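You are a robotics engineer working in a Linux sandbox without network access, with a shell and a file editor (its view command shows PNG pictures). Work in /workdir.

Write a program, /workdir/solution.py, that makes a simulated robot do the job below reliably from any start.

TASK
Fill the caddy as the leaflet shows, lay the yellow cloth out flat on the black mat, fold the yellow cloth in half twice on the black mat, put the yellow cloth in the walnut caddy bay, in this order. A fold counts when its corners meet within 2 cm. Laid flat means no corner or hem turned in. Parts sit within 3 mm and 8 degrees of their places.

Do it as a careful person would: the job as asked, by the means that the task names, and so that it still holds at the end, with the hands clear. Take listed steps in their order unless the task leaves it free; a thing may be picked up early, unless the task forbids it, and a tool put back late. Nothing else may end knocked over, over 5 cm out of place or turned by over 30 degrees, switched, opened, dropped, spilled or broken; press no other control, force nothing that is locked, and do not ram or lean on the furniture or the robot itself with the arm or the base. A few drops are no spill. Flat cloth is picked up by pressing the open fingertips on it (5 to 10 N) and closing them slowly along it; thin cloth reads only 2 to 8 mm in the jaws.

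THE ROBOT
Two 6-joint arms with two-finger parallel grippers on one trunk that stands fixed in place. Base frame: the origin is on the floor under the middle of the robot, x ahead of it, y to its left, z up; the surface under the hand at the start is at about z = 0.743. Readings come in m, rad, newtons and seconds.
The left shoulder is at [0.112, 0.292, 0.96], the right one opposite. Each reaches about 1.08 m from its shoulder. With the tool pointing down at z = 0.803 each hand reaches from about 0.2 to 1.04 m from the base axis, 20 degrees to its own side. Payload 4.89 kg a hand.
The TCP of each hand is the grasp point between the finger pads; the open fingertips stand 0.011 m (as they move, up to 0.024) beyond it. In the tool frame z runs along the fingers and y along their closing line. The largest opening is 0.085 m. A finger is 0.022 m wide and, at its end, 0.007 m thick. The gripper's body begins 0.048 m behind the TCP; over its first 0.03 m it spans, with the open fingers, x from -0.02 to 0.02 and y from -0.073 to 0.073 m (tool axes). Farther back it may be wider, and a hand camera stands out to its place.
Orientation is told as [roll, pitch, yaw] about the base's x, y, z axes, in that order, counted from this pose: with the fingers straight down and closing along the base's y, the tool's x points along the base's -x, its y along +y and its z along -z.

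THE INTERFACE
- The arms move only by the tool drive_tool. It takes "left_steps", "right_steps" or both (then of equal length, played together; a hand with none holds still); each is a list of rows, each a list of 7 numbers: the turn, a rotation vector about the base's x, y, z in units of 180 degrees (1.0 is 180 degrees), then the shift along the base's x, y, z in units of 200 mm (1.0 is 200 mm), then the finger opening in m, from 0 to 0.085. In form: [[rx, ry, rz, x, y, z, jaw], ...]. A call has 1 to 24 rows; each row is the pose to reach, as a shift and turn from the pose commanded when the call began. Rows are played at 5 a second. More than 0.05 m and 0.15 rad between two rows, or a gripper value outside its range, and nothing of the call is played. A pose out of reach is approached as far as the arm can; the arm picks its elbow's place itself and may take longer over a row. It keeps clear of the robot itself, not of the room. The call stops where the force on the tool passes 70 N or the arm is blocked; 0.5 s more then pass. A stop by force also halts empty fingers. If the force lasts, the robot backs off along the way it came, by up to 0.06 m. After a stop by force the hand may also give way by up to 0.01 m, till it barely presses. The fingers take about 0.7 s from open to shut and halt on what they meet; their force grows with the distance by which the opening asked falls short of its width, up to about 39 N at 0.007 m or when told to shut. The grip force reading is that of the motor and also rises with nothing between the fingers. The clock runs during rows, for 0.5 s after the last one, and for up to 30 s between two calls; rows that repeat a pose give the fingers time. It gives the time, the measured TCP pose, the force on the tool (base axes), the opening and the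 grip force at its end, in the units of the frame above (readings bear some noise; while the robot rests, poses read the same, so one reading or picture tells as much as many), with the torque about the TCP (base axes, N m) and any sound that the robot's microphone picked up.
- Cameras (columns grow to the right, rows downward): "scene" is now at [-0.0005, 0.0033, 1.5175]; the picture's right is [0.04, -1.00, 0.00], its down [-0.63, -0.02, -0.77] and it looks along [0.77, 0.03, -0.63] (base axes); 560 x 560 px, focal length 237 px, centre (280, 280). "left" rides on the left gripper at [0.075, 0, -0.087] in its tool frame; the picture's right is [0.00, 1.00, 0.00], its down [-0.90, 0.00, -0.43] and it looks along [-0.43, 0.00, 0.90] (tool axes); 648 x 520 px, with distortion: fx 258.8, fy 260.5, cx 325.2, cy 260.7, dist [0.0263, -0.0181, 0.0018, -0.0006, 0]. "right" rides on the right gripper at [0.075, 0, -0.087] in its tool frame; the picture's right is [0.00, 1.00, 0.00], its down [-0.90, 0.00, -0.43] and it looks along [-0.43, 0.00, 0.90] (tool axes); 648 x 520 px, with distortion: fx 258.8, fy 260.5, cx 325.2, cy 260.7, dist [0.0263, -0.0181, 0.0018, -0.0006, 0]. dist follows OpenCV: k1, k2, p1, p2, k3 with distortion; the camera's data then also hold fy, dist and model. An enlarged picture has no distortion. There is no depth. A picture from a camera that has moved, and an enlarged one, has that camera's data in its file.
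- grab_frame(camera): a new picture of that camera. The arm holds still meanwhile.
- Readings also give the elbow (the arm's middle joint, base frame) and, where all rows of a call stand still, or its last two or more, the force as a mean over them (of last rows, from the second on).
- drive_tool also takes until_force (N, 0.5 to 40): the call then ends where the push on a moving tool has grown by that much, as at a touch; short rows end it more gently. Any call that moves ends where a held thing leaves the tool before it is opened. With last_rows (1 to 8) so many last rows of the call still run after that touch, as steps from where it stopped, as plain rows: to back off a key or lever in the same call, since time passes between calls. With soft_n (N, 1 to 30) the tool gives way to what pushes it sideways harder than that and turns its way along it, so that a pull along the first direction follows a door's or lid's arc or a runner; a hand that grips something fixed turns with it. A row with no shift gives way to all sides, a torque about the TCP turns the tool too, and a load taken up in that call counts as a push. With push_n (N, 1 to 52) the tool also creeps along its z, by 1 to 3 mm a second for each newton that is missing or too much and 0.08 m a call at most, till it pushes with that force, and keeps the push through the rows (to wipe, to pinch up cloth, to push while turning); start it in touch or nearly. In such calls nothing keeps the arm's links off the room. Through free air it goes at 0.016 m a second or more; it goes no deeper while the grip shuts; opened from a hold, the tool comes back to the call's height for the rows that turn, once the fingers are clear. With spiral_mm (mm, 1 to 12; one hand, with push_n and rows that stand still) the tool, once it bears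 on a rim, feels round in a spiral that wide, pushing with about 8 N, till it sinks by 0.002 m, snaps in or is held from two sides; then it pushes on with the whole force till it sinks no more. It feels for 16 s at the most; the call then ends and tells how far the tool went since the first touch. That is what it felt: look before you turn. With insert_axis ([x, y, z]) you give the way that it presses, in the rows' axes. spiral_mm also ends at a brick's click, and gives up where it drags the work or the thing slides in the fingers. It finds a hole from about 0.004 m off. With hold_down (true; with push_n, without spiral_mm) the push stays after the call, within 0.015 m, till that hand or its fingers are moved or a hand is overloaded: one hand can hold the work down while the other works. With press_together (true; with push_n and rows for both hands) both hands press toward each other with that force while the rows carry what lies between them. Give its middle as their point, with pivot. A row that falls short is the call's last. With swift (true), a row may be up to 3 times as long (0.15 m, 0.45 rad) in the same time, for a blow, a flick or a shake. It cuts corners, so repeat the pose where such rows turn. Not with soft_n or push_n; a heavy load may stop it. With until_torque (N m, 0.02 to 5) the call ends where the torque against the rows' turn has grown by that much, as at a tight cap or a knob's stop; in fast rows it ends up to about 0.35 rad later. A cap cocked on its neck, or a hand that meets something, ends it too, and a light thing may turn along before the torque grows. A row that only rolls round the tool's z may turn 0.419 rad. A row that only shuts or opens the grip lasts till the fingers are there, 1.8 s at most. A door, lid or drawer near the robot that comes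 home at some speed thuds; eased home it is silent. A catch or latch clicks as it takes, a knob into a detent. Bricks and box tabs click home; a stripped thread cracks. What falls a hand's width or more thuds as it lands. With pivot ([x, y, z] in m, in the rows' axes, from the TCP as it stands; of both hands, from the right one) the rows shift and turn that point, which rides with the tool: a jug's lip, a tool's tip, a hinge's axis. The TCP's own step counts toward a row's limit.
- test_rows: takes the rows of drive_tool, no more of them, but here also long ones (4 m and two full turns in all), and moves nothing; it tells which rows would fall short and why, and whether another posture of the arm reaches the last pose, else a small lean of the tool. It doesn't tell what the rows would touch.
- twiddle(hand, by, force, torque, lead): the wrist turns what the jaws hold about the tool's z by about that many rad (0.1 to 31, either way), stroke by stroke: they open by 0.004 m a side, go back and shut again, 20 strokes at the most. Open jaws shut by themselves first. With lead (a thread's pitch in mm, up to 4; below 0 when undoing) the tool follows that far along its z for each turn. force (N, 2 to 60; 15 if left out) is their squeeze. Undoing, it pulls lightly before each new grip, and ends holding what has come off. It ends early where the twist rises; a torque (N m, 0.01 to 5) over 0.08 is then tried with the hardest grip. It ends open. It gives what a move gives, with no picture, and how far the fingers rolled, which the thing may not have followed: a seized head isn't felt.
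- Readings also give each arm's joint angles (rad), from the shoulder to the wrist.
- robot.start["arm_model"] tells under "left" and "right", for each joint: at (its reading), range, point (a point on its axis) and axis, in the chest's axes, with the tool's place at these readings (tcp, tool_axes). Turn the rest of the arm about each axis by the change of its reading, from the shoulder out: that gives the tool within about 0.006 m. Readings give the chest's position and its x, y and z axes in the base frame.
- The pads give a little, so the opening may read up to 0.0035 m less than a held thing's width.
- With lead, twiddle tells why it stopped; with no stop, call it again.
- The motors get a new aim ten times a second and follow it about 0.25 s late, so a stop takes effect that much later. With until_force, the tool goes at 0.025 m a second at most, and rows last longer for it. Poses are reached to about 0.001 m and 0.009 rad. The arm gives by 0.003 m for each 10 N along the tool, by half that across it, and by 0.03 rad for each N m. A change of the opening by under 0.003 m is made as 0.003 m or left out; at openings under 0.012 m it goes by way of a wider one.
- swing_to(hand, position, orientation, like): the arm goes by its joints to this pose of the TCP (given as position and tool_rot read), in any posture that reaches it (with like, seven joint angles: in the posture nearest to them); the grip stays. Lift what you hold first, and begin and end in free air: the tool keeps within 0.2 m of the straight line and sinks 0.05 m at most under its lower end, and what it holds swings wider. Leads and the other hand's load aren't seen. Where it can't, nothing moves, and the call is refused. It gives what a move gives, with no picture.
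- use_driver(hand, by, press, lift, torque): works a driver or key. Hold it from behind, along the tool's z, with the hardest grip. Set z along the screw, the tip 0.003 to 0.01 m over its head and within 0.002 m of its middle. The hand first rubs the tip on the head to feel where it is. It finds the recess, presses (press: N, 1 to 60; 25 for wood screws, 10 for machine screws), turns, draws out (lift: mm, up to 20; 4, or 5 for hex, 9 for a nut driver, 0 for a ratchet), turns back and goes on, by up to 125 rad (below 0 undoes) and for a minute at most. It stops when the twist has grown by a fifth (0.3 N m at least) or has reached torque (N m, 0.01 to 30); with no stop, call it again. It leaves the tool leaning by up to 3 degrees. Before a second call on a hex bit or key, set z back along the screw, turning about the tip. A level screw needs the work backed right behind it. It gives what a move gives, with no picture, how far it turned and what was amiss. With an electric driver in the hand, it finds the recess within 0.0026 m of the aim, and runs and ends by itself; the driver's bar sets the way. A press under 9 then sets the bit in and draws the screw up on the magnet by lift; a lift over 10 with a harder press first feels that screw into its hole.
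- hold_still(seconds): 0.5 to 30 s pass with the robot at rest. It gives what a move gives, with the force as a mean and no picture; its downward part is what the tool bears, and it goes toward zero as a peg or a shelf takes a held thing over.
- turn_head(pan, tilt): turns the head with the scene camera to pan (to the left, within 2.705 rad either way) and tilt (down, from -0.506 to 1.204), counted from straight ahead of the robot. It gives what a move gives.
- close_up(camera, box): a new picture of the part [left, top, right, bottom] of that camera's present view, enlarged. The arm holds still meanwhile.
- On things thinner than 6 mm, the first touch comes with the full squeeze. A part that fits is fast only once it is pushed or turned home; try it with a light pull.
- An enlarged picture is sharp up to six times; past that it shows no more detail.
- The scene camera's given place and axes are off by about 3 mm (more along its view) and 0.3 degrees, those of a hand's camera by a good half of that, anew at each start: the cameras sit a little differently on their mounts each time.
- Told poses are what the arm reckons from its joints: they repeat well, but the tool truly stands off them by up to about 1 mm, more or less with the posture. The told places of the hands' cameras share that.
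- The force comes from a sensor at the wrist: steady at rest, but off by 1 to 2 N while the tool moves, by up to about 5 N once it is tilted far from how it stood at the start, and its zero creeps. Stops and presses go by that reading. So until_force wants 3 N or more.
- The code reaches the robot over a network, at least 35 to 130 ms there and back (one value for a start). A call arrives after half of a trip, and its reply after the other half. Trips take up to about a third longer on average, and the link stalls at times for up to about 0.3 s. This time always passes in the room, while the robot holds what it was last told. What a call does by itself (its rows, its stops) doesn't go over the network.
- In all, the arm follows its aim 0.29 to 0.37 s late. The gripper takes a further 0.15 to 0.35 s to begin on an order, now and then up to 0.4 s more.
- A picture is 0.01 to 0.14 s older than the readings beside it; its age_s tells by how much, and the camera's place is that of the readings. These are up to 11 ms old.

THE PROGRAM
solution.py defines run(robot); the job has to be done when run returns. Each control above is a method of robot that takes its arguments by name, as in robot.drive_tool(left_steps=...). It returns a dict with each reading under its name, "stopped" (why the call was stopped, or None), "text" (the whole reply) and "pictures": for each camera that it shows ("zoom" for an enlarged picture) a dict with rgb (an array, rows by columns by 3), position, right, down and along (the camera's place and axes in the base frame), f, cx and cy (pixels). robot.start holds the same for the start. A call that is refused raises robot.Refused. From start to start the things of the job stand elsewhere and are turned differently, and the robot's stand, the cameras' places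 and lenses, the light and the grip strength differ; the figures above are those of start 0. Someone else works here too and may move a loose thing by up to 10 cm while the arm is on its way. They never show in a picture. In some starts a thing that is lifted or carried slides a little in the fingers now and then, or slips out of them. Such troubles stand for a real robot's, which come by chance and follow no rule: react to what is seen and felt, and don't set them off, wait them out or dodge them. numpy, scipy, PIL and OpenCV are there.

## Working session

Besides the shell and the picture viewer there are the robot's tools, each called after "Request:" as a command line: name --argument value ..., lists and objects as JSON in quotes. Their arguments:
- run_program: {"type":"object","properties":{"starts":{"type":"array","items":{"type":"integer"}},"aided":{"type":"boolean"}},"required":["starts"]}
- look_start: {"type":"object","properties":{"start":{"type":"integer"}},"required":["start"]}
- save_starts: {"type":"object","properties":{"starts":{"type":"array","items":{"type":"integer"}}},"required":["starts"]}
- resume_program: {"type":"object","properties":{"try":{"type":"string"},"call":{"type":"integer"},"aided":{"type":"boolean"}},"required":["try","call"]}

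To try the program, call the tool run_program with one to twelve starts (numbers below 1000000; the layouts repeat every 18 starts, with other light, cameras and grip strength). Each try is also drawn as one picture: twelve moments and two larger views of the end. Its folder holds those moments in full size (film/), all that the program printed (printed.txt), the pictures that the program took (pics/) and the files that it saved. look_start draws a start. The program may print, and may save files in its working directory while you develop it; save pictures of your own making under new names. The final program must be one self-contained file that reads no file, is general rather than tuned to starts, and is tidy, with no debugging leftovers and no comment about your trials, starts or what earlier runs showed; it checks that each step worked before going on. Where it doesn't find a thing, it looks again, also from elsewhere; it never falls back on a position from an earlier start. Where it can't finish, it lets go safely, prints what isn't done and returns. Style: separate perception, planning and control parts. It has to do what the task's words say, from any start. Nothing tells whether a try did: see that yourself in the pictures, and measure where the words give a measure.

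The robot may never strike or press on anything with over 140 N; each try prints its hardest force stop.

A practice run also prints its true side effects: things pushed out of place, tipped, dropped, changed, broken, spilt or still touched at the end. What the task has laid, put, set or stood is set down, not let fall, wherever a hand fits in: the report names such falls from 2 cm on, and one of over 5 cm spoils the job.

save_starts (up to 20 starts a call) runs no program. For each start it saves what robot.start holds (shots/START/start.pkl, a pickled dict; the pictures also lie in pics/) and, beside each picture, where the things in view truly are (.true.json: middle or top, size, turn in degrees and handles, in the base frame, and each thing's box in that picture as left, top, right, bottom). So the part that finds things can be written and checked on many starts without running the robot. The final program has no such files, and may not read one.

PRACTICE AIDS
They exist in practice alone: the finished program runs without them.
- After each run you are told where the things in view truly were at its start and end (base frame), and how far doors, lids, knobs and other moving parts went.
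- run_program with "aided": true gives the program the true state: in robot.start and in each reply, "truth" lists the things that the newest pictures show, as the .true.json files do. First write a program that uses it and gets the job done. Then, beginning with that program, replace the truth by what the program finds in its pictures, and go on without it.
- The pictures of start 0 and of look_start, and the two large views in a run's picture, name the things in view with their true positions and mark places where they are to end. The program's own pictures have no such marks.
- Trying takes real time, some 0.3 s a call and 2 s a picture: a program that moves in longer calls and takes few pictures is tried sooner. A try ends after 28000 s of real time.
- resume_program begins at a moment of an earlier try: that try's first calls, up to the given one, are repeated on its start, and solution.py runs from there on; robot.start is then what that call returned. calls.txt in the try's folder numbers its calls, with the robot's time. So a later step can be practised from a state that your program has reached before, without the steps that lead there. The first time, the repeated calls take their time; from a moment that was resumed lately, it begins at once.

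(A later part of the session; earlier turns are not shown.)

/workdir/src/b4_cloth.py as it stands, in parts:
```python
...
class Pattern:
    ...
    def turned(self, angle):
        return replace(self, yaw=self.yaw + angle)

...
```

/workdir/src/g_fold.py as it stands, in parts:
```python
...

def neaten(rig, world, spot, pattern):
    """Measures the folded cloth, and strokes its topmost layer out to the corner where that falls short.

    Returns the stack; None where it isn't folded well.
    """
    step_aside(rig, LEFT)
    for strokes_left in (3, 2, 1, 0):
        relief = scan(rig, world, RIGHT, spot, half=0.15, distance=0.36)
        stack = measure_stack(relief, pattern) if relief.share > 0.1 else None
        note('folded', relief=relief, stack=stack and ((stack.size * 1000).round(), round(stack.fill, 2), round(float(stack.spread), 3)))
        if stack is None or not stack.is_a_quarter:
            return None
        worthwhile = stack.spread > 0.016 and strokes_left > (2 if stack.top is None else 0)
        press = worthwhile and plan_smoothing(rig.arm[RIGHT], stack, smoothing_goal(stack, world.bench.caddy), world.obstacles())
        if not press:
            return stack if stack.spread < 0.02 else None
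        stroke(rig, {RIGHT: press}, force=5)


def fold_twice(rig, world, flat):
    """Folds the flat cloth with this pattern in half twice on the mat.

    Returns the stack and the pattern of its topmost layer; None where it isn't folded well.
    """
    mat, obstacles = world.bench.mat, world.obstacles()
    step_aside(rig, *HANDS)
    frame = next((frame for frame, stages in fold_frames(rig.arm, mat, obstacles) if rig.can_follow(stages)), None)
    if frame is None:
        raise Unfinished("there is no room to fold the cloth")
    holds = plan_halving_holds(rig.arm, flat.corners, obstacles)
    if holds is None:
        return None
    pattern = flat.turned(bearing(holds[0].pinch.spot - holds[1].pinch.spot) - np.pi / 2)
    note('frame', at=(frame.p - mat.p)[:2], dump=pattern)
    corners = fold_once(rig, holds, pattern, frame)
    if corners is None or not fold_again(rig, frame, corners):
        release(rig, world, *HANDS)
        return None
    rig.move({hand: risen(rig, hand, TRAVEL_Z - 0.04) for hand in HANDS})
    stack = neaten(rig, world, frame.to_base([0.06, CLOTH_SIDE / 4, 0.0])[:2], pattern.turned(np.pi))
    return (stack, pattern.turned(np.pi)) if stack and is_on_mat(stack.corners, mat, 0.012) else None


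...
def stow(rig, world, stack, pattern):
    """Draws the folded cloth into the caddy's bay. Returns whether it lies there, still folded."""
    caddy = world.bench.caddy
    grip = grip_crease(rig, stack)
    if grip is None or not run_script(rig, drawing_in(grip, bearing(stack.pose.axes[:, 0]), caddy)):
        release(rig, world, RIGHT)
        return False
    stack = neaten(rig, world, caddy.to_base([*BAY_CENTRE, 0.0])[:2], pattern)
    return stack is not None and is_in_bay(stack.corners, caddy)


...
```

```bash
cd /workdir; python3 - <<'E'
def sub(s,a,b):
    assert a in s, a[:50]
    return s.replace(a,b)
p='src/g_fold.py'; s=open(p).read()
s=sub(s,"def neaten(rig, world, spot, pattern):","def neaten(rig, world, spot, pattern, tolerance):")
s=sub(s,"stack.spread > 0.016 and","stack.spread > tolerance and")
s=sub(s,"stack.spread < 0.02 else","stack.spread < 0.018 else")
s=sub(s,"[:2], pattern.turned(np.pi))","[:2], pattern.turned(np.pi), 0.015)")
s=sub(s,"0.0])[:2], pattern)","0.0])[:2], pattern, 0.012)")
open(p,'w').write(s)
E
cat src/b3_parts.py
```

```text
# =============================================================================
# Perception: the parts
# =============================================================================

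@dataclass(frozen=True)
class Skin:
    """Patches of a kind's surface."""
    points: np.ndarray
    normals: np.ndarray
    areas: np.ndarray
    paints: np.ndarray


@functools.lru_cache(maxsize=None)
def skin_of(kind, spacing):
    patches = []
    for (z0, _, _), (z1, _, paint) in zip(kind.profile, kind.profile[1:]):
        z0, z1 = z0 / 1000, z1 / 1000
        count = int(np.ceil((z1 - z0) / spacing))
        flare = (kind.size_at(z1)[0] - kind.size_at(z0)[0]) / 2 / (z1 - z0)
        for z in z0 + (np.arange(count) + 0.5) / count * (z1 - z0):
            size = kind.size_at(z)
            points, normals = rim((0, 0), size, z, spacing, margin=spacing / 2)
            girth = np.pi * size[0] if kind.is_round else 2 * size.sum()
            patches.append((points, (normals - flare * UP) / np.hypot(1, flare),
                            girth * (z1 - z0) / count * np.hypot(1, flare), paint))
    for z, normal, paint in ((0.0, -UP, kind.profile[0][2]), (kind.height, UP, kind.top)):
        size = np.resize(kind.size_at(z), 2)
        xs, ys = ((np.arange(n) + 0.5) / n - 0.5 for n in np.ceil(size / spacing).astype(int))
        points = np.array([[x * size[0], y * size[1], z] for x in xs for y in ys if not kind.is_round or np.hypot(x, y) < 0.5])
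        patches.append((points, np.tile(normal, (len(points), 1)), size.prod() * (np.pi / 4 if kind.is_round else 1), paint))
    return Skin(np.concatenate([p[0] for p in patches]), np.concatenate([p[1] for p in patches]),
                np.concatenate([np.full(len(p[0]), p[2] / len(p[0])) for p in patches]),
                np.concatenate([np.full(len(p[0]), p[3]) for p in patches]))


@functools.lru_cache(maxsize=None)
def pieces_of(kind):
    """A kind as convex pieces, one for each band."""
    rings = [rim((0, 0), np.array(size) / 1000, z / 1000, 0.006, margin=0)[0] for z, size, _ in kind.profile]
    return [np.concatenate(pair) for pair in zip(rings, rings[1:])]


@dataclass
class Thing:
    """A thing of some kind at a pose, and how well the pictures bear that out."""
    kind: Kind
    pose: Pose
    gain: float = 0.0
    quality: float = 0.0
    share: float = 0.0

    @property
    def middle(self):
        return self.pose.to_base(UP * self.kind.height / 2)

    @property
    def upright(self):
        return self.pose.axes[2, 2] > 0.95

    def points(self):
        return self.pose.to_base(skin_of(self.kind, 0.004).points)


def mixture(features, paint):
    """How likely these colours are under a paint, against an even spread over all colours."""
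    total = 0.0
    for share, mean, spread in paint:
        squares = np.sum(((features - np.float32(mean)) / np.float32(spread)) ** 2, axis=-1)
        total = total + (1 + squares / 8) ** -5.5 * np.float32(0.1 * share / np.prod(spread))
    return total


def local_mean(features, mask, radius, default):
    """The mean of the masked features round each pixel, tending to the default where there are none."""
    size = mask.shape[::-1]
    stack = np.dstack([features * mask[..., None], mask]).astype(np.float32)
    small = cv2.resize(stack, None, fx=1 / 8, fy=1 / 8, interpolation=cv2.INTER_AREA)
    small = cv2.GaussianBlur(small, (0, 0), radius / 8) + 0.02 * cv2.GaussianBlur(small, (0, 0), radius / 2)
    return cv2.resize((small[..., :-1] + 1e-4 * np.float32(default)) / (small[..., -1:] + 1e-4), size).reshape(features.shape)


class Evidence:
    """For each paint, how much better than the bare scenery it explains each pixel of a view (log odds)."""

    def __init__(self, view, bench):
        red, blue, bright = colours(view)
        chroma, light = np.dstack([red, blue]), np.log(bright + 4)[..., None]
        mat = silhouette(view, bench.mat, [corners_of((0, 0), (MAT_SIDE, MAT_SIDE), MAT_Z)])
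        caddy = silhouette(view, bench.caddy, [caddy_block()], grow=3)
        known = 1 - silhouette(view, bench.leaflet, [leaflet_wedge(0.012)])
        if view.hidden is not None:
            known &= 1 - view.hidden
        teal = cv2.erode((table_colour(view) > 0.9).astype(np.uint8), np.ones((5, 5), np.uint8)) & known & (1 - mat)
        known &= convex_cover(largest_patches(teal | mat | caddy))
        grey = mat & known & (1 - caddy) & (np.hypot(red, blue) < 0.06)
        radius = 0.04 * view.focal[0] / (view.pose.p[2] - TABLE_Z)
        table = local_mean(chroma, teal, radius, (-0.27, -0.01))
        light = light - local_mean(light + MAT_DARKER * mat[..., None], teal | grey, radius, np.median(light) + 0.3)
        self.features = np.dstack([chroma, light])
        beside, reach = np.dstack([chroma - table, light]), np.ones((7, 7), np.uint8)
        scenery = (1 - cv2.erode(mat, reach)) * mixture(beside, GROUND["table"])
        scenery += cv2.dilate(mat, reach) * mixture(self.features, GROUND["mat"])
        self.cloth = mixture(self.features, PAINTS["cloth"])
        scenery += 0.3 * self.cloth + caddy * mixture(self.features, PAINTS["walnut"])
        self.view = view.hiding(1 - known)
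        self.strange = known / (1 + scenery)
        self.known = known.astype(np.float32)
        self.odds = {name: np.log((mixture(self.features, paint) + 0.5) / (scenery + 1.0)).clip(-2.0, 3.0) * self.known
                     for name, paint in PAINTS.items()}

    def explain(self, thing):
        """Takes the pixels of a thing that has been found out of the evidence."""
        self.view = self.view.hiding(silhouette(self.view, thing.pose, pieces_of(thing.kind), grow=1))
        for image in (self.known, self.strange, *self.odds.values()):
            image *= 1 - self.view.hidden


def largest_patches(mask):
    """The connected patches of a mask that are not much smaller than its largest."""
    _, labels = cv2.connectedComponents(cv2.dilate(mask, np.ones((9, 9), np.uint8)))
    sizes = np.bincount(labels[mask > 0], minlength=labels.max() + 1)
    return mask & (sizes[labels] > 0.2 * sizes.max())


def convex_cover(mask):
    cover = np.zeros_like(mask)
    return cv2.fillConvexPoly(cover, cv2.convexHull(cv2.findNonZero(mask)), 1) if mask.any() else cover


def caddy_block():
    return np.vstack([corners_of((0, 0), CADDY_SIZE, z) for z in (TABLE_Z, CADDY_Z)])


def leaflet_wedge(margin=0.0):
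    depth, width, height = np.array(LEAFLET_SIZE) + (2 * margin, 2 * margin, margin)
    return np.vstack([corners_of((0, 0), (depth, width), TABLE_Z),
                      corners_of((0, 0), (0.02 + 2 * margin, width), TABLE_Z + height)])


def weigh(kind, places, axes, evidences, spacing):
    """For a kind at these places and axes: the log odds summed over what is seen of it, and that area (mm^2)."""
    skin = skin_of(kind, spacing)
    axes = np.broadcast_to(axes, (len(places), 3, 3))
    gain, area = np.zeros(len(places)), np.zeros(len(places))
    for evidence in evidences:
        eyes = np.einsum("ni,nij->nj", evidence.view.pose.p - places, axes)
        toward = eyes @ skin.normals.T - np.sum(skin.points * skin.normals, axis=1)
        weights = np.maximum(toward, 0) * (skin.areas * 1e6) / np.linalg.norm(eyes, axis=1, keepdims=True)
        for paint in set(skin.paints):
            chosen = (skin.paints == paint) & weights.any(0)
            pixels = evidence.view.project(places[:, None] + skin.points[chosen] @ axes.transpose(0, 2, 1))
            gain += np.sum(weights[:, chosen] * sample(evidence.odds[paint], pixels), axis=1)
            area += np.sum(weights[:, chosen] * sample(evidence.known, pixels), axis=1)
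    return gain / len(evidences), area / len(evidences)


def refine(thing, evidences, moves, first=0.004, last=0.0003):
    """Slides and turns a thing till it fits the evidence best. moves: rows of a shift and a turn about its middle."""
    pose, step = thing.pose, first
    centre = UP * thing.kind.height / 2
    offsets = np.array(list(itertools.product((0, -1, 1), repeat=len(moves)))) @ np.array(moves, float)
    for _ in range(40):
        turns = Rotation.from_rotvec(offsets[:, 3:] * step).as_matrix() @ pose.axes
        places = pose.to_base(centre) + offsets[:, :3] * step - turns @ centre
        spacing = float(np.clip(np.sqrt(thing.kind.size_at(0).max() * thing.kind.height) / 25, 0.001, 0.004))
        gain, area = weigh(thing.kind, places, turns, evidences, spacing * (2 if step > 0.0015 else 1))
        best = int(np.argmax(gain))
        pose = Pose(places[best], turns[best])
        if best == 0:
            step /= 2
            if step < last:
                break
    return Thing(thing.kind, pose, gain[best], gain[best] / max(area[best], 20.0))


def level_moves(thing):
    """The ways in which a resting thing can lie differently."""
    moves = [(1, 0, 0, 0, 0, 0), (0, 1, 0, 0, 0, 0)]
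    if thing.upright and thing.kind.is_round:
        return moves
    extent = thing.kind.size_at(0).max() if thing.upright else thing.kind.height
    return moves + [(0, 0, 0, 0, 0, 2 / extent)]


def restings(kind):
    """The poses in which a kind can rest with the middle of its footprint on the origin, turned every way."""
    size = np.resize(kind.size_at(0), 2)
    period = 0.1 if kind.is_round else np.pi / 2 if size[0] == size[1] else np.pi
    ways = [(Pose(np.zeros(3), np.eye(3)), period, min(0.5, 0.014 / size.max()))]
    if kind is not HOLDER:
        for width, roll in {size[1]: np.pi / 2, size[0]: 0.0}.items():
            lying = Pose(np.array([-kind.height / 2, 0.0, width / 2]), turn([0, np.pi / 2, 0]) @ turn_z(roll))
            ways.append((lying, 2 * np.pi if kind.is_round else np.pi, 0.3))
    return [level_pose(0, 0, yaw) @ way for way, period, step in ways
            for yaw in np.linspace(0, period, int(np.ceil(period / step)), endpoint=False)]


def ground_z(bench, xy):
    """The height of the table, the mat, the caddy or its bay under these places."""
    points = np.concatenate([xy, np.zeros_like(xy[..., :1])], -1)

    def within(pose, centre, size):
        return np.all(np.abs(pose.to_local(points)[..., :2] - centre) < np.array(size) / 2, -1)

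    return np.select([within(bench.mat, 0, (MAT_SIDE, MAT_SIDE)), within(bench.caddy, BAY_CENTRE, BAY_SIZE),
                      within(bench.caddy, 0, CADDY_SIZE)], [MAT_Z, BAY_Z, CADDY_Z], TABLE_Z)


def occupied_places(evidences, bench, grid):
    """The places of a grid where all views agree that something other than scenery stands."""
    places = grid.points(0.0).reshape(-1, 3)
    places[:, 2] = ground_z(bench, places[:, :2])
    strange, seen = 0.0, 0.0
    for evidence, height in itertools.product(evidences, (0.005, 0.011)):
        pixels = evidence.view.project(places + height * UP)
        strange = strange + sample(cv2.dilate(evidence.strange, np.ones((3, 3), np.uint8)), pixels).clip(0, 0.2) / 0.2
        seen = seen + sample(evidence.known, pixels)
    return places[(strange > 0.65 * seen) & (seen > min(3, len(evidences)))]


def guesses(kind, places, evidences, keep):
    """The best few poses of a kind among these places, standing or lying."""
    spacing = round(float(np.sqrt(kind.size_at(0).max() * kind.height) / 3.5), 3)
    ways = restings(kind)
    paints = set(skin_of(kind, spacing).paints)
    odds = sum(np.max([sample(e.odds[paint], e.view.project(places + height * UP)) for paint in paints], axis=0)
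               for e in evidences for height in (0.004, 0.012, 0.02))
    places = places[np.argsort(-odds)]
    _, firsts = np.unique(np.round(places[:, :2] / (kind.size_at(0).min() / 4)), axis=0, return_index=True)
    places = places[np.sort(firsts)[:300]]
    gains = np.array([weigh(kind, places + way.p, way.axes, evidences, spacing)[0] for way in ways])
    standing = np.array([way.axes[2, 2] > 0.9 for way in ways])
    found = []
    for group in (standing, ~standing):
        scores = np.where(group[:, None], gains, 0.0)
        for _ in range(keep):
            way, place = np.unravel_index(np.argmax(scores), scores.shape)
            if scores[way, place] > 0:
                found.append(Thing(kind, ways[way].shifted(places[place]), scores[way, place]))
                scores[:, np.linalg.norm(places - places[place], axis=1) < 0.02] = 0.0
    return found


def pen_in_holder(holder):
    """Where a pen would stand in the holder's outer sockets."""
    return [Thing(PEN, holder.pose @ Pose(np.array(PEN_SOCKET) * (side, 1, 1), np.eye(3)), np.inf) for side in (-1, 1)]


@functools.lru_cache(maxsize=None)
def fine_pieces(kind):
    """A kind's bands and its two end faces as finely drawn convex pieces, from the foot up."""
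    rings = [rim((0, 0), np.array(size) / 1000, z / 1000, size[0] / 12000, margin=0)[0] if kind.is_round
             else corners_of((0, 0), np.array(size) / 1000, z / 1000) for z, size, _ in kind.profile]
    return [rings[0]] + [np.concatenate(pair) for pair in zip(rings, rings[1:])] + [rings[-1]]


def contour(thing, view, count=90):
    """Points in a thing's frame along the outlines of its bands that a view shows, and their picture normals."""
    pieces = fine_pieces(thing.kind)
    eye = thing.pose.to_local(view.pose.p)[2]
    nearest_first = sorted(pieces, key=lambda piece: abs(piece[:, 2].mean() - eye))
    spacing = np.ptp(view.project(thing.pose.to_base(np.concatenate(pieces))), axis=0).sum() * 2 / count
    fronts, points, normals = [], [], []
    for piece in nearest_first:
        pixels = view.project(thing.pose.to_base(piece))
        order = cv2.convexHull(pixels.astype(np.float32), returnPoints=False).ravel()
        order = np.append(order, order[0])
        sides = np.diff(pixels[order], axis=0)
        lengths = np.maximum(np.linalg.norm(sides, axis=1), 1e-9)
        outward = np.column_stack([sides[:, 1], -sides[:, 0]]) / lengths[:, None]
        marks = np.concatenate([[0.0], np.cumsum(lengths)])
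        steps = np.arange(spacing / 2, marks[-1], spacing)
        side = np.searchsorted(marks, steps) - 1
        along = np.column_stack([np.interp(steps, marks, column) for column in piece[order].T])
        seen = view.project(thing.pose.to_base(along))
        free = np.ones(len(steps), bool)
        for corners, faces in fronts:
            free &= (seen @ faces.T - np.sum(corners * faces, axis=1)).max(1) > 0.3
        fronts.append((pixels[order[:-1]], outward))
        points.append(along[free])
        normals.append(outward[side][free])
    return np.concatenate(points), np.concatenate(normals)


def moved(thing, move):
    """The thing's pose after a shift and a turn about its middle."""
    turned = turn(move[3:])
    return Pose(thing.middle + move[:3] + turned @ (thing.pose.p - thing.middle), turned @ thing.pose.axes)


def snap(thing, views, moves, reaches=(0.003, 0.0015, 0.001)):
    """Fits a thing's outlines to the edges in the pictures, and notes the share of them that lie on an edge."""
    moves = np.array(moves, float)
    for reach in reaches:
        misses, slopes, sharp, slack = [], [], [], []
        for view in views:
            points, normals = contour(thing, view)
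            pixels = view.project(thing.pose.to_base(points))
            seen = view.shows(pixels + 2 * normals, 4)
            if not seen.any():
                continue
            points, normals, pixels = points[seen], normals[seen], pixels[seen]
            scale = view.focal[0] / view.pose.to_local(thing.middle)[2]
            offsets, steep = steepest_step(view.shades, pixels, normals, max(reach * scale, 2.5))
            shifts = [view.project(moved(thing, 1e-4 * move).to_base(points)) - pixels for move in moves]
            slopes.append(np.sum(np.array(shifts) * normals, axis=-1).T * 1e4 / scale)
            misses.append(offsets / scale)
            sharp.append(ramp(steep, 0.008, 0.025))
            slack.append(np.full(len(pixels), 0.0005 + 0.4 / scale))
        if not misses:
            return replace(thing, share=0.0)
        misses, slopes, sharp, slack = (np.concatenate(values) for values in (misses, slopes, sharp, slack))
        step = np.zeros(len(moves))
        for _ in range(4):
            weights = sharp / slack ** 2 / (1 + ((misses - slopes @ step) / np.maximum(slack / 2, reach / 4)) ** 2)
            step = np.linalg.solve((slopes.T * weights) @ slopes + np.eye(len(moves)) * 1e6, (slopes.T * weights) @ misses)
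        share = float(np.sum(sharp * (np.abs(misses - slopes @ step) < slack)) / max(len(misses), 30))
        thing = replace(thing, pose=moved(thing, step @ moves), share=share)
    return thing


def fit(thing, evidences, first=0.004):
    """Fits a resting thing by its colours and then by its edges."""
    thing = refine(thing, evidences, level_moves(thing), first, last=0.0015)
    return snap(thing, [evidence.view for evidence in evidences], level_moves(thing))


def find_things(evidences, bench, grid, kinds):
    """Finds things of these kinds (a kind may be listed more than once) on a grid, the plainest first."""
    places = occupied_places(evidences, bench, grid)
    wanted, found = list(kinds), []
    unfitted = [guess for kind in set(kinds) if len(places) for guess in guesses(kind, places, evidences, kinds.count(kind) + 3)]
    fitted = []
    while unfitted or fitted:
        guess = max(unfitted, key=lambda g: g.gain, default=None)
        thing = max(fitted, key=lambda g: g.gain * g.share, default=None)
        if thing is None or (guess is not None and guess.gain > thing.gain * thing.share):
            unfitted = [g for g in unfitted if g is not guess]
            guess = fit(guess, evidences)
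            fitted += [guess] if guess.share > 0.33 and guess.quality > 0.4 else []
            continue
        found.append(thing)
        wanted.remove(thing.kind)
        for evidence in evidences:
            evidence.explain(thing)
        unfitted += [g for g in fitted if g is not thing and dist(g.middle, thing.middle) < 0.12]
        fitted = [g for g in fitted if g.kind in wanted and dist(g.middle, thing.middle) >= 0.12]
        if thing.kind is HOLDER:
            unfitted = [g for g in unfitted if g.kind is not PEN or not stands_in(g, thing)] + pen_in_holder(thing)
        unfitted = [g for g in unfitted if g.kind in wanted]
    return found


def stands_in(thing, holder):
    return bool(np.all(np.abs(holder.pose.to_local(thing.middle)[:2]) < HOLDER.size_at(0) / 2))


def leftover_points(evidences, bench, grid):
    """Points over a grid at which every view shows the cloth, or something else that has not been explained."""
    feet = grid.points(0.0)[::2, ::2].reshape(-1, 3)
    feet[:, 2] = ground_z(bench, feet[:, :2])
    layers = []
    for height in np.arange(0.005, 0.09, 0.007):
        against, seen = 0.0, 0.0
        for evidence in evidences:
            pixels = evidence.view.project(feet + height * UP)
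            known = sample(evidence.known, pixels)
            against = against + known * (sample(evidence.cloth, pixels) < 0.3) * (sample(evidence.strange, pixels) < 0.12)
            seen = seen + known
        feet = feet[(against < 0.5) & (seen > 2.5)]
        layers.append(feet + height * UP)
    return np.concatenate(layers)


def find_in_hand(kind, view, tool, held):
    """The held part as the hand's camera sees it, looked for where it was gripped and where it may have slid to."""
    view = copy.copy(view)
    view.hidden = None
    x, y, z = tool.axes.T
    moves = [(*x, 0, 0, 0), (*y, 0, 0, 0), (*z, 0, 0, 0), (0, 0, 0, *y / 0.03)]
    gripped = Thing(kind, tool @ held)
    best = snap(gripped, [view], moves)
    if best.share < 0.55:
        for drop, shift, pitch in itertools.product((0, 0.005, 0.01, 0.016), (0, -0.005, 0.005), np.arange(-0.8, 0.81, 0.2)):
            slid_to = replace(gripped, pose=moved(gripped, np.concatenate([shift * x - drop * UP, pitch * y])))
            other = snap(slid_to, [view], moves, reaches=(0.004, 0.003, 0.0015, 0.001))
            best = other if other.share > best.share + 0.03 else best
    return best


def has_slid(gripped, seen, eye):
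    """Whether a held part has plainly turned or moved across the line of sight."""
    aside = np.linalg.norm(np.cross(seen.pose.p - gripped.p, unit(gripped.p - eye)))
    return aside > 0.002 or dist(seen.pose.axes[:, 2], gripped.axes[:, 2]) > 0.08
```

```bash
cd /workdir && wc -l src/*.py && cat dev.py && cat solution.py && cat src/e_parts.py
```

```text
   337 src/a_geometry.py
   105 src/b1_kit.py
   259 src/b2_see.py
   397 src/b3_parts.py
   342 src/b4_cloth.py
   223 src/b9_plan_parts.py
   359 src/b9z_plan_cloth.py
   163 src/b9zz_plan_fold.py
   159 src/c_control.py
   100 src/d_survey.py
   215 src/e_parts.py
   222 src/f_cloth.py
   118 src/g_fold.py
  2999 total
"""dev harness: loads src/*.py into one namespace and wraps the robot with logging"""
import glob, time, pickle, os, sys, json
import numpy as np
from PIL import Image
for _f in sorted(glob.glob('/workdir/src/*.py')):
    exec(compile(open(_f).read(), _f, 'exec'), globals())
np.set_printoptions(precision=4, suppress=True, linewidth=200)
_LOG=None
def log(*a):
    global _LOG
    if _LOG is None: _LOG=open('log.txt','a')
    print(*a,file=_LOG,flush=True)
class Spy:
    def __init__(s,robot,start=None):
        s.r=robot; s.Refused=robot.Refused; s.start=robot.start; s.truth=robot.start.get('truth'); s.n=0; s.things={}
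        s.note(robot.start)
        if 'arm_model' not in s.start or len(s.start['pictures'])<3:
            st=dict(robot.hold_still(seconds=0.5)); st['arm_model']=pickle.load(open('/workdir/shots/0/start.pkl','rb'))['arm_model']
            st['pictures']={}
            for c in ('scene','left','right'):
                r=robot.grab_frame(camera=c); st['pictures'][c]=r['pictures'][c]; s.note(r)
            s.start=st
    def note(s,r):
        if r.get('truth'):
            s.truth=r['truth']
            for t in s.truth: s.things[t['name']]=t
    def __getattr__(s,name):
        def f(**kw):
            t=time.time(); r=getattr(s.r,name)(**kw); s.n+=1; s.note(r)
            m=f"#{s.n} {name} real {time.time()-t:.1f} t={r.get('time')}"
            m+=' '+str({k:v for k,v in kw.items() if 'steps' not in k})
            for h in ('left','right'):
                if (h+'_steps' in kw or name=='hold_still') and name!='test_rows':
                    m+=f" | {h} n={len(kw.get(h+'_steps',[]))} {r[h+'_position']} {r[h+'_tool_rot']} w={r[h+'_width']} g={r[h+'_grasp_force']} F={r[h+'_wrist_force']}"
            if r.get('stopped'): m+=' STOP '+r['stopped'][:90]
            extra=[k for k in r if k not in KNOWN and not k.startswith(('left','right','chest')) and 'times;' not in k]
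            if extra and name!='test_rows': m+=' EXTRA '+str({k:r[k] for k in extra})
            if name=='test_rows': m+=' '+r['text'][:300]
            log(m); return r
        return f
KNOWN={'stopped','text','time','head pan, tilt','truth','pictures','taken'}
_N=[0]
def save(img,tag=''):
    img=np.ascontiguousarray(img).copy()
    if tag: cv2.putText(img,tag,(5,img.shape[0]-8),0,0.6,(0,255,255),1)
    Image.fromarray(img).save(f'v{_N[0]:03d}.png'); _N[0]+=1
def load_view(png):
    d=json.load(open(png[:-4]+'.json')); d['rgb']=np.array(Image.open(png).convert('RGB')); return View(d,os.path.basename(png)[4:-4])
def log_sightings(s,b): pickle.dump((s,b),open('sight.pkl','wb'))
def draw_pieces(v,pose,pieces,img=None,col=(255,0,0)):
    img=v.rgb.copy() if img is None else img
    for p in pieces:
        h=cv2.convexHull(np.clip(v.project(pose.to_base(p)),-4000,4000).astype(np.float32)); cv2.polylines(img,[np.round(h*8).astype(np.int32)],True,col,1,cv2.LINE_AA,3)
    return img
NAMES={'table oil bottle':OIL,'wood soap bottle':SOAP,'touch up pen':PEN,'cork block':CORK,'wax tin':TIN,'wax applicator':APPLICATOR,'filler stick':STICK,'pen holder':HOLDER}
BENCH=[None]; LOOK=[True]; SPY=[None]; _K=[0]
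def nearest_true(kind,p):
    c=[t for t in (SPY[0].truth or []) if NAMES.get(t['name']) is kind]
    return min(c,key=lambda t:dist(t['centre'],p)) if c else None
def vs_truth(th):
    t=nearest_true(th.kind,th.middle)
    if t is None: return 'no truth'
    return f"true-est {((t['centre']-th.middle)*1000).round(1)} tilt {t.get('tilt')} yaw {t.get('yaw')} (est {np.degrees(bearing(th.pose.axes[:,0])):.0f})"
def note(tag,**k):
    aided=SPY[0] is not None and SPY[0].truth is not None
    cl=SPY[0].things.get('yellow cloth') if aided else None
    if 'dump' in k: pickle.dump(k.pop('dump'),open(f'd{_K[0]:03d}_{tag}.pkl','wb'))
    if 'picture' in k: save(cv2.resize(k.pop('picture').rgb,(420,420),interpolation=cv2.INTER_AREA),tag); k['@']=SPY[0].n
    if tag=='look':
        if k['on']: save(cv2.resize(k['rig_'].zoom('scene',k['box']).rgb,(420,420),interpolation=cv2.INTER_AREA),k['what'])
    elif tag=='keep':
        v=k['rig_'].zoom('scene',k['box']); cl=SPY[0].things.get('yellow cloth')
        pickle.dump((v,k['frame'],cl),open(f"k{_N[0]:03d}_{k['what']}.pkl",'wb'))
        if k['what']!='flat': save(cv2.resize(v.rgb,(420,420),interpolation=cv2.INTER_AREA),k['what'])
        else: _N[0]+=1
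    elif 'relief' in k:
        r=k.pop('relief'); C=k.pop('corners',()); P=k.pop('pinches',()); PR=k.pop('presses',None) or {}
        pickle.dump((r.views,r.grid.low+r.grid.step*r.grid.shape[0]/2,r.grid.step*r.grid.shape[0]/2,BENCH[0],cl),open(f'n{_K[0]:03d}_{tag}.pkl','wb'))
        a,b=relief_image(r,C,cl,P,f"{_K[0]} {tag} {r.share:.2f}",presses=PR.values())
        Image.fromarray(a).save(f'v{_N[0]:03d}.png'); Image.fromarray(b).save(f'h{_N[0]:03d}.png'); _N[0]+=1
        log('>>',_K[0],tag,round(r.share,2),[round(c.flaw,1) for c in C[:4]],k,brief() if tag in ('folded','stowed','smoothed') else '','@',SPY[0].n); _K[0]+=1
    elif 'look' in k:
        rig=k.pop('look'); c=(rig.pose(LEFT).p+rig.pose(RIGHT).p)/2-0.15*UP
        if LOOK[0]: save(cv2.resize(rig.zoom('scene',c+0.22*np.array([[0,1,1],[0,-1,-1]])).rgb,(420,420),interpolation=cv2.INTER_AREA),f"{tag} {k.get('span',0):.3f}")
        log('>>',tag,k)
    elif 'views' in k:
        pickle.dump((k,SPY[0].truth),open(f'n{_K[0]:03d}_{tag}.pkl','wb'))
        v=k['views'][min(3,len(k['views'])-1)]; o=v.rgb.copy()
        for f in k.get('found',[]):
            draw_pieces(v,f.pose,pieces_of(f.kind),o); log('>>',_K[0],tag,f.kind.name,'up' if f.upright else 'LYING',f.middle,round(f.gain),round(f.quality,2),round(f.share,2),vs_truth(f) if aided else '')
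        for q in v.project(k['leftover']) if 'leftover' in k else []: cv2.circle(o,tuple(int(x) for x in np.clip(q,-9,999)),0,(255,0,255),-1)
        Image.fromarray(o).save(f'n{_K[0]:03d}_{tag}.jpg'); _K[0]+=1
    elif 'rig' in k:
        rig=k.pop('rig'); part=k.pop('part'); h=k['hand']
        th=Thing(part.kind,rig.pose(h)@k.pop('held')) if 'held' in k else part
        if aided and tag!='picked':
            v=rig.zoom(h,th.points(),30); pickle.dump((v,th,rig.pose(h),rig.width(h),SPY[0].truth),open(f'n{_K[0]:03d}_{tag}.pkl','wb'))
            Image.fromarray(draw_pieces(v,th.pose,pieces_of(th.kind))).save(f'n{_K[0]:03d}_{tag}.jpg'); _K[0]+=1
        g=k.pop('goal',None)
        log('>>',_K[0]-1,tag,part.kind.name,k,'w',rig.width(h),vs_truth(th) if aided and tag!='picked' else '', ('goal '+vs_truth(Thing(part.kind,g))) if g and aided else '')
    elif 'view' in k:
        Image.fromarray(cv2.resize(k.pop('view').rgb,(420,340),interpolation=cv2.INTER_AREA)).save(f'c{_N[0]:03d}_{SPY[0].n}.png'); log('>>',tag,k,'@',SPY[0].n)
    else: log('>>',tag,k)
def begin(robot):
    SPY[0]=Spy(robot); return Rig(SPY[0])
def relief_image(r,corners=(),truth=None,pinches=(),tag='',px=420,presses=()):
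    g=r.grid; P=g.points(0.0); P[...,2]=r.ground+r.height
    o=sample(r.views[0].rgb,r.views[0].project(P)).copy()
    hc=cv2.applyColorMap(np.clip(r.height/0.03*255,0,255).astype(np.uint8),cv2.COLORMAP_TURBO)[...,::-1]*r.mask[...,None]
    hc[r.doubtful]//=2; hc[~r.seen]=(60,60,60)
    out=[]
    for im in (o,hc):
        k=px/im.shape[0]; im=cv2.resize(np.ascontiguousarray(im[::-1,::-1]),(px,px),interpolation=cv2.INTER_LINEAR)
        q=lambda xy:tuple(int(round(v)) for v in (np.array(g.shape[::-1])-0.5-g.to_pixels(xy))*k)
        if im is not None and len(out)==0:
            for c in corners:
                for e in c.edges: cv2.line(im,q(c.tip),q(c.tip+e*0.025),(0,255,0),1)
                cv2.putText(im,f'{c.flaw:.1f}',q(c.tip-c.inward*0.022+(-0.005,0.014)),0,0.42,(255,255,255),1)
            for p in pinches: cv2.line(im,q(p.spot-p.closing*p.jaw/2),q(p.spot+p.closing*p.jaw/2),(0,0,255),2)
            for p in presses: t=fingertips(p.pose); cv2.circle(im,q(t),7,(255,0,255),2); cv2.line(im,q(t),q(t+p.shift),(255,0,255),2)
            cv2.putText(im,tag,(4,px-6),0,0.9,(0,255,255),2)
        if truth is not None:
            for n,c in enumerate(truth['own_corners']): cv2.circle(im,q(c[:2]),4,(255,0,0),-1)
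        out.append(im)
    return out

def cloth_world(rig):
    """quick start for cloth trials: calibrate, no parts; keeps the calibration for resumes"""
    key='/workdir/pics/cal_%s.pkl'%os.path.basename(os.getcwd()).split('start')[1]
    if rig.reading['time']>5 and os.path.exists(key): b,rig.errors,rig.gains=pickle.load(open(key,'rb'))
    else:
        b=set_up(rig); pickle.dump((b,rig.errors,rig.gains),open(key,'wb'))
    for h in HANDS:
        if rig.reading[h+'_grasp_force']>10: rig.jaw[h]=0
    BENCH[0]=b; w=World(b)
    for hole in HOLES: w.seat(Thing(hole.kind,seats(hole,b.caddy)[0]),hole)
    return w
def brief():
    cl=SPY[0].things.get('yellow cloth')
    if not cl: return ''
    C=np.array(cl['own_corners']); m=at_height(BENCH[0].mat.p,MAT_Z)
    return 'spread %d: '%round(max(dist(a[:2],b[:2]) for a in C for b in C)*1000)+' '.join('%d,%d,%d'%tuple(np.round((c-m)*1000)) for c in C)
import sys; sys.path.insert(0,'/workdir')
from dev import *
def run(robot):
    g=begin(robot); w=cloth_world(g)
    try:
        st=fold_twice(g,w,*spread_out(g,w,20))
        print('stowed' if st and stow(g,w,*st) else 'folded' if st else 'flat')
    except Unfinished as e: print(e)


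# =============================================================================
# The job, second stage: filling the caddy
# =============================================================================

OVERLOOK_Z = 1.07
HOVER = 0.022


def overlook(rig, hand, spot, yaw):
    """Brings a hand up and over, till its camera looks down on this spot."""
    pose = rig.arm[hand].leaning(at_height(np.asarray(spot[:2]) + 0.04 * heading(yaw), OVERLOOK_Z), yaw)
    rig.move({hand: [risen(rig, hand, OVERLOOK_Z - 0.02), pose]}, jaw=MAX_JAW, speed=0.24, spin=0.72, settle=2)


def survey(rig, world, wanted, hands, offset=0.0):
    """Finds these kinds of parts, the pen holder and whatever else stands on these hands' sides of the table."""
    mat = world.bench.mat
    areas = {hand: mat.to_base(corners_of((0.1, 0.27 * OUTWARD[hand]), (0.7, 0.7), TABLE_Z)) for hand in hands}
    step_aside(rig, *HANDS)
    views = [rig.zoom("scene", area) for area in areas.values()]
    for hand, area in areas.items():
        for x, y, yaw in ((-0.08, 0.44, -1.57), (0.2, 0.44, -1.57), (0.2, 0.28, 1.57), (-0.08, 0.28, 1.57), (0.0, 0.05, 1.57)):
            overlook(rig, hand, mat.to_base([x + offset, (y - offset) * OUTWARD[hand], 0.0]), yaw * OUTWARD[hand])
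            views.append(rig.zoom(hand, area))
        step_aside(rig, hand)
    evidences = [Evidence(view, world.bench) for view in views]
    for thing, evidence in itertools.product(world.seated, evidences):
        evidence.explain(thing)
    corners = np.vstack(list(areas.values()))
    grid = Grid(corners.min(0), corners.max(0), 0.004)
    world.loose = find_things(evidences, world.bench, grid, wanted + [HOLDER])
    world.leftover = leftover_points(evidences, world.bench, grid)
    note('survey', views=views, found=world.loose, bench=world.bench, leftover=world.leftover, seated=world.seated)


def find_parts(rig, world, wanted, first_hands):
    """Surveys the table till all these kinds are found, from other places each time."""
    for hands, offset in ((first_hands, 0.0), (HANDS, 0.05), (HANDS, -0.05)):
        survey(rig, world, wanted, hands, offset)
        if sum(thing.kind is not HOLDER for thing in world.loose) == len(wanted):
            return


def travel(rig, world, hand, body, goal, but=None, **options):
    """Goes clear of everything to above a pose. Returns why it was stopped, or None."""
    way = route(rig.arm[hand], body, rig.aim[hand], goal, world.obstacles(but), world.bench)
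    return rig.move({hand: way}, settle=1, **options) if way else "no clear way"


def look_closely(rig, world, hand, part):
    """The part as the hand's camera sees it now; None where it isn't near its place."""
    view = rig.zoom(hand, part.points(), margin=30)
    for other in world.loose + world.seated:
        if other is not part and other.kind is not HOLDER and dist(other.middle, view.pose.p) < dist(part.middle, view.pose.p):
            view = view.hiding(silhouette(view, other.pose, pieces_of(other.kind), grow=3))
    evidence = Evidence(view, world.bench)
    seen = max((snap(guess, [evidence.view], level_moves(part), reaches=(0.004, 0.002, 0.001, 0.001))
                for guess in (part, refine(part, [evidence], level_moves(part), first=0.003, last=0.001))), key=lambda t: t.share)
    note('close', views=[view], found=[seen], bench=world.bench)
    return seen if seen.share > 0.33 and dist(seen.middle, part.middle) < 0.007 else None


def holds(rig, plan):
    return -0.005 < rig.width(plan.hand) - plan.grasp.width < 0.003


def pick_up(rig, world, plan):
    """Grips the part of a plan. Returns its pose in the tool frame, or None where it isn't held."""
    hand, part, body = plan.hand, plan.part, hand_body(plan.jaw)
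    hover = plan.grasp.on(part.pose)
    hover = hover.raised(part.points()[:, 2].max() + 0.025 - body.lowest(hover))
    if travel(rig, world, hand, body, hover, jaw=plan.jaw) or rig.move({hand: hover}, speed=0.12, settle=2):
        return None
    seen = look_closely(rig, world, hand, part)
    if seen is None:
        return None
    part.pose = seen.pose
    pick = plan.grasp.on(part.pose)
    rig.move({hand: pick.at_z(hover.p[2] - 0.015)}, settle=1)
    if not rig.move({hand: pick}, until_force=5, settle=1):
        rig.trim(hand, pick)
        rig.play({hand: [(pick, jaw) for jaw in (plan.grasp.width + 0.002, plan.grasp.width - 0.004, 0.0, 0.0)]})
        if holds(rig, plan):
            held = rig.pose(hand).inverse() @ part.pose @ level_pose(0, 0, plan.grasp.skew)
            return held.shifted(np.array([0.0, -held.to_base(part.kind.hold * UP)[1], 0.0]))
    let_go(rig, plan, plan.jaw)
    return None


def let_go(rig, plan, jaw):
    """Opens the hand and lifts it clear of the part."""
    hand = plan.hand
    rig.set_jaws([hand], jaw, rows=3)
    rise = plan.part.points()[:, 2].max() + 0.02 - hand_body(jaw).lowest(rig.aim[hand])
    rig.move({hand: rig.aim[hand].raised(max(rise, 0.02))}, speed=0.12)


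def set_down(rig, hand, place):
    """Lowers what the hand holds till it rests. Returns how far above the place the hand stopped."""
    if not rig.move({hand: place.raised(0.005)}, until_force=4):
        rig.move({hand: place.raised(-0.015)}, speed=0.007, until_force=3.5)
    return rig.pose(hand).p[2] - place.p[2]


def insert(rig, hand, seat):
    """Feels what the hand holds into its hole. Returns how far above its seat the hand stopped."""
    def left():
        return rig.pose(hand).p[2] - seat.p[2]

    above = seat.raised(HOLE_DEPTH + 0.004)
    if not rig.move({hand: above}, until_force=4, settle=1):
        rig.trim(hand, above)
        rig.move({hand: seat.raised(-0.005)}, speed=0.008, until_force=4)
    note('touch', rest=(rig.pose(hand).p - seat.p) * 1000)
    if left() > 0.0015:
        rig.play({hand: [(rig.aim[hand], 0.0)] * 10}, push_n=9)
        note('push', rest=(rig.pose(hand).p - seat.p) * 1000)
    if left() > HOLE_DEPTH - 0.004:
        rig.play({hand: [(rig.aim[hand], 0.0)] * 8}, push_n=9, spiral_mm=4, insert_axis=[0, 0, -1])
        note('spiral', rest=(rig.pose(hand).p - seat.p) * 1000, stopped=rig.reading['stopped'])
    return left()


def aim_at_hole(rig, world, plan, view, seen):
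    """Finds the caddy afresh in a picture taken over the hole, and moves the plan's goal with it."""
    for thing in world.seated + [seen]:
        view = view.hiding(silhouette(view, thing.pose, pieces_of(thing.kind), grow=8))
    caddy = refind_caddy(view, world.bench.caddy, [plan.hole] * 2 + world.empty_holes)
    note('caddy', shift=caddy and (caddy.p - world.bench.caddy.p) * 1000)
    if caddy:
        plan.goal = caddy @ world.bench.caddy.inverse() @ plan.goal
        world.move_caddy(caddy)
    return caddy is not None


def bring(rig, world, plan, held):
    """Carries the part to over its goal and checks how it sits in the hand; one that has slid goes onto the mat.

    Returns its pose in the tool frame, or None where it was lost on the way.
    """
    hand, part = plan.hand, plan.part
    for _ in range(4):
        hover = (plan.goal @ held.inverse()).raised(HOVER + (HOLE_DEPTH if plan.hole else 0.0))
        stopped = travel(rig, world, hand, loaded_hand_body(plan.grasp.width, part.kind, held), hover, but=part, speed=0.18)
        if not stopped and rig.aim[hand].p[2] > hover.p[2] + 0.004:
            stopped = rig.move({hand: hover}, until_force=5, settle=1)
        note('carried', rig=rig, hand=hand, held=held, part=part, stopped=stopped)
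        if not holds(rig, plan):
            return None
        tool = rig.pose(hand)
        gripped = Thing(part.kind, tool @ held)
        view = rig.zoom(hand, np.vstack([gripped.points(), gripped.pose.p - 0.03 * UP]), margin=45)
        seen = find_in_hand(part.kind, view, tool, held)
        note('inhand', share=seen.share, d=(seen.middle - gripped.middle) @ tool.axes * 1000, tilt=np.degrees(dist(seen.pose.axes[:, 2], gripped.pose.axes[:, 2])), slid=has_slid(gripped.pose, seen, view.pose.p))
        if has_slid(gripped.pose, seen, view.pose.p):
            held = tool.inverse() @ seen.pose
        elif not stopped and (plan.hole is None or aim_at_hole(rig, world, plan, view, seen)):
            return held.shifted(np.array([0.0, tool.to_local(seen.pose.p)[1] - held.p[1], 0.0]) * (plan.hole is not None))
        restage(world, plan, tool @ held, upright=not stopped)
    return held


def restage(world, plan, pose, upright):
    """Makes a free place on the mat the goal of a part that is now at this pose."""
    axes = turn_between(pose.axes[:, 2], UP) @ pose.axes if upright else pose.axes
    lowest = (skin_of(plan.part.kind, 0.004).points @ axes.T)[:, 2].min()
    plan.goal, plan.hole = Pose(staging_spot(world, plan.part) - lowest * UP, axes), None


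def carry_out(rig, world, plan):
    """Takes a part and sets it down. Returns whether it is known where all the parts now are."""
    hand, part = plan.hand, plan.part
    step_aside(rig, *(other for other in HANDS if other != hand))
    held = pick_up(rig, world, plan)
    if held is None:
        return False
    rig.move({hand: rig.aim[hand].raised(0.024)}, speed=0.04 if part.pose.p[2] > MAT_Z + 0.002 else 0.1)
    held = bring(rig, world, plan, held)
    if held is not None and plan.hole and insert(rig, hand, plan.goal @ held.inverse()) > HOLE_DEPTH - 0.004:
        rig.move({hand: rig.aim[hand].raised(HOVER)}, speed=0.05)
        restage(world, plan, rig.pose(hand) @ held, upright=True)
        held = bring(rig, world, plan, held)
    if held is None:
        rig.move({hand: risen(rig, hand, TRAVEL_Z)}, jaw=plan.release_jaw)
        return False
    if plan.hole is None:
        set_down(rig, hand, plan.goal @ held.inverse())
    part.pose = Pose(at_height((rig.pose(hand) @ held).p, plan.goal.p[2]), plan.goal.axes)
    let_go(rig, plan, plan.release_jaw)
    note('put', rig=rig, hand=hand, part=part, goal=plan.goal)
    if plan.hole:
        world.seat(part, plan.hole)
    return True


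def fill_hole(rig, world, hole):
    for _ in range(12):
        plans = [plan_next_move(rig.arm, part, hole, world) for part in world.loose if part.kind is hole.kind]
        plan = min(filter(None, plans), key=lambda plan: (plan.hole is None, plan.cost), default=None)
        note('plan', name=hole.kind.name, plan=plan and (plan.hand, plan.hole is not None, round(plan.cost, 2), plan.jaw))
        if plan is None or not carry_out(rig, world, plan):
            find_parts(rig, world, [empty.kind for empty in world.empty_holes], HANDS)
            if plan is None and not any(part.kind is hole.kind for part in world.loose):
                raise Unfinished(f"the {hole.kind.name} was not found")
        if hole not in world.empty_holes:
            return
    raise Unfinished(f"the {hole.kind.name} could not be set into its hole")


def fill_caddy(rig, world):
    find_parts(rig, world, [hole.kind for hole in HOLES], [LEFT])
    for hole in HOLES:
        fill_hole(rig, world, hole)
```

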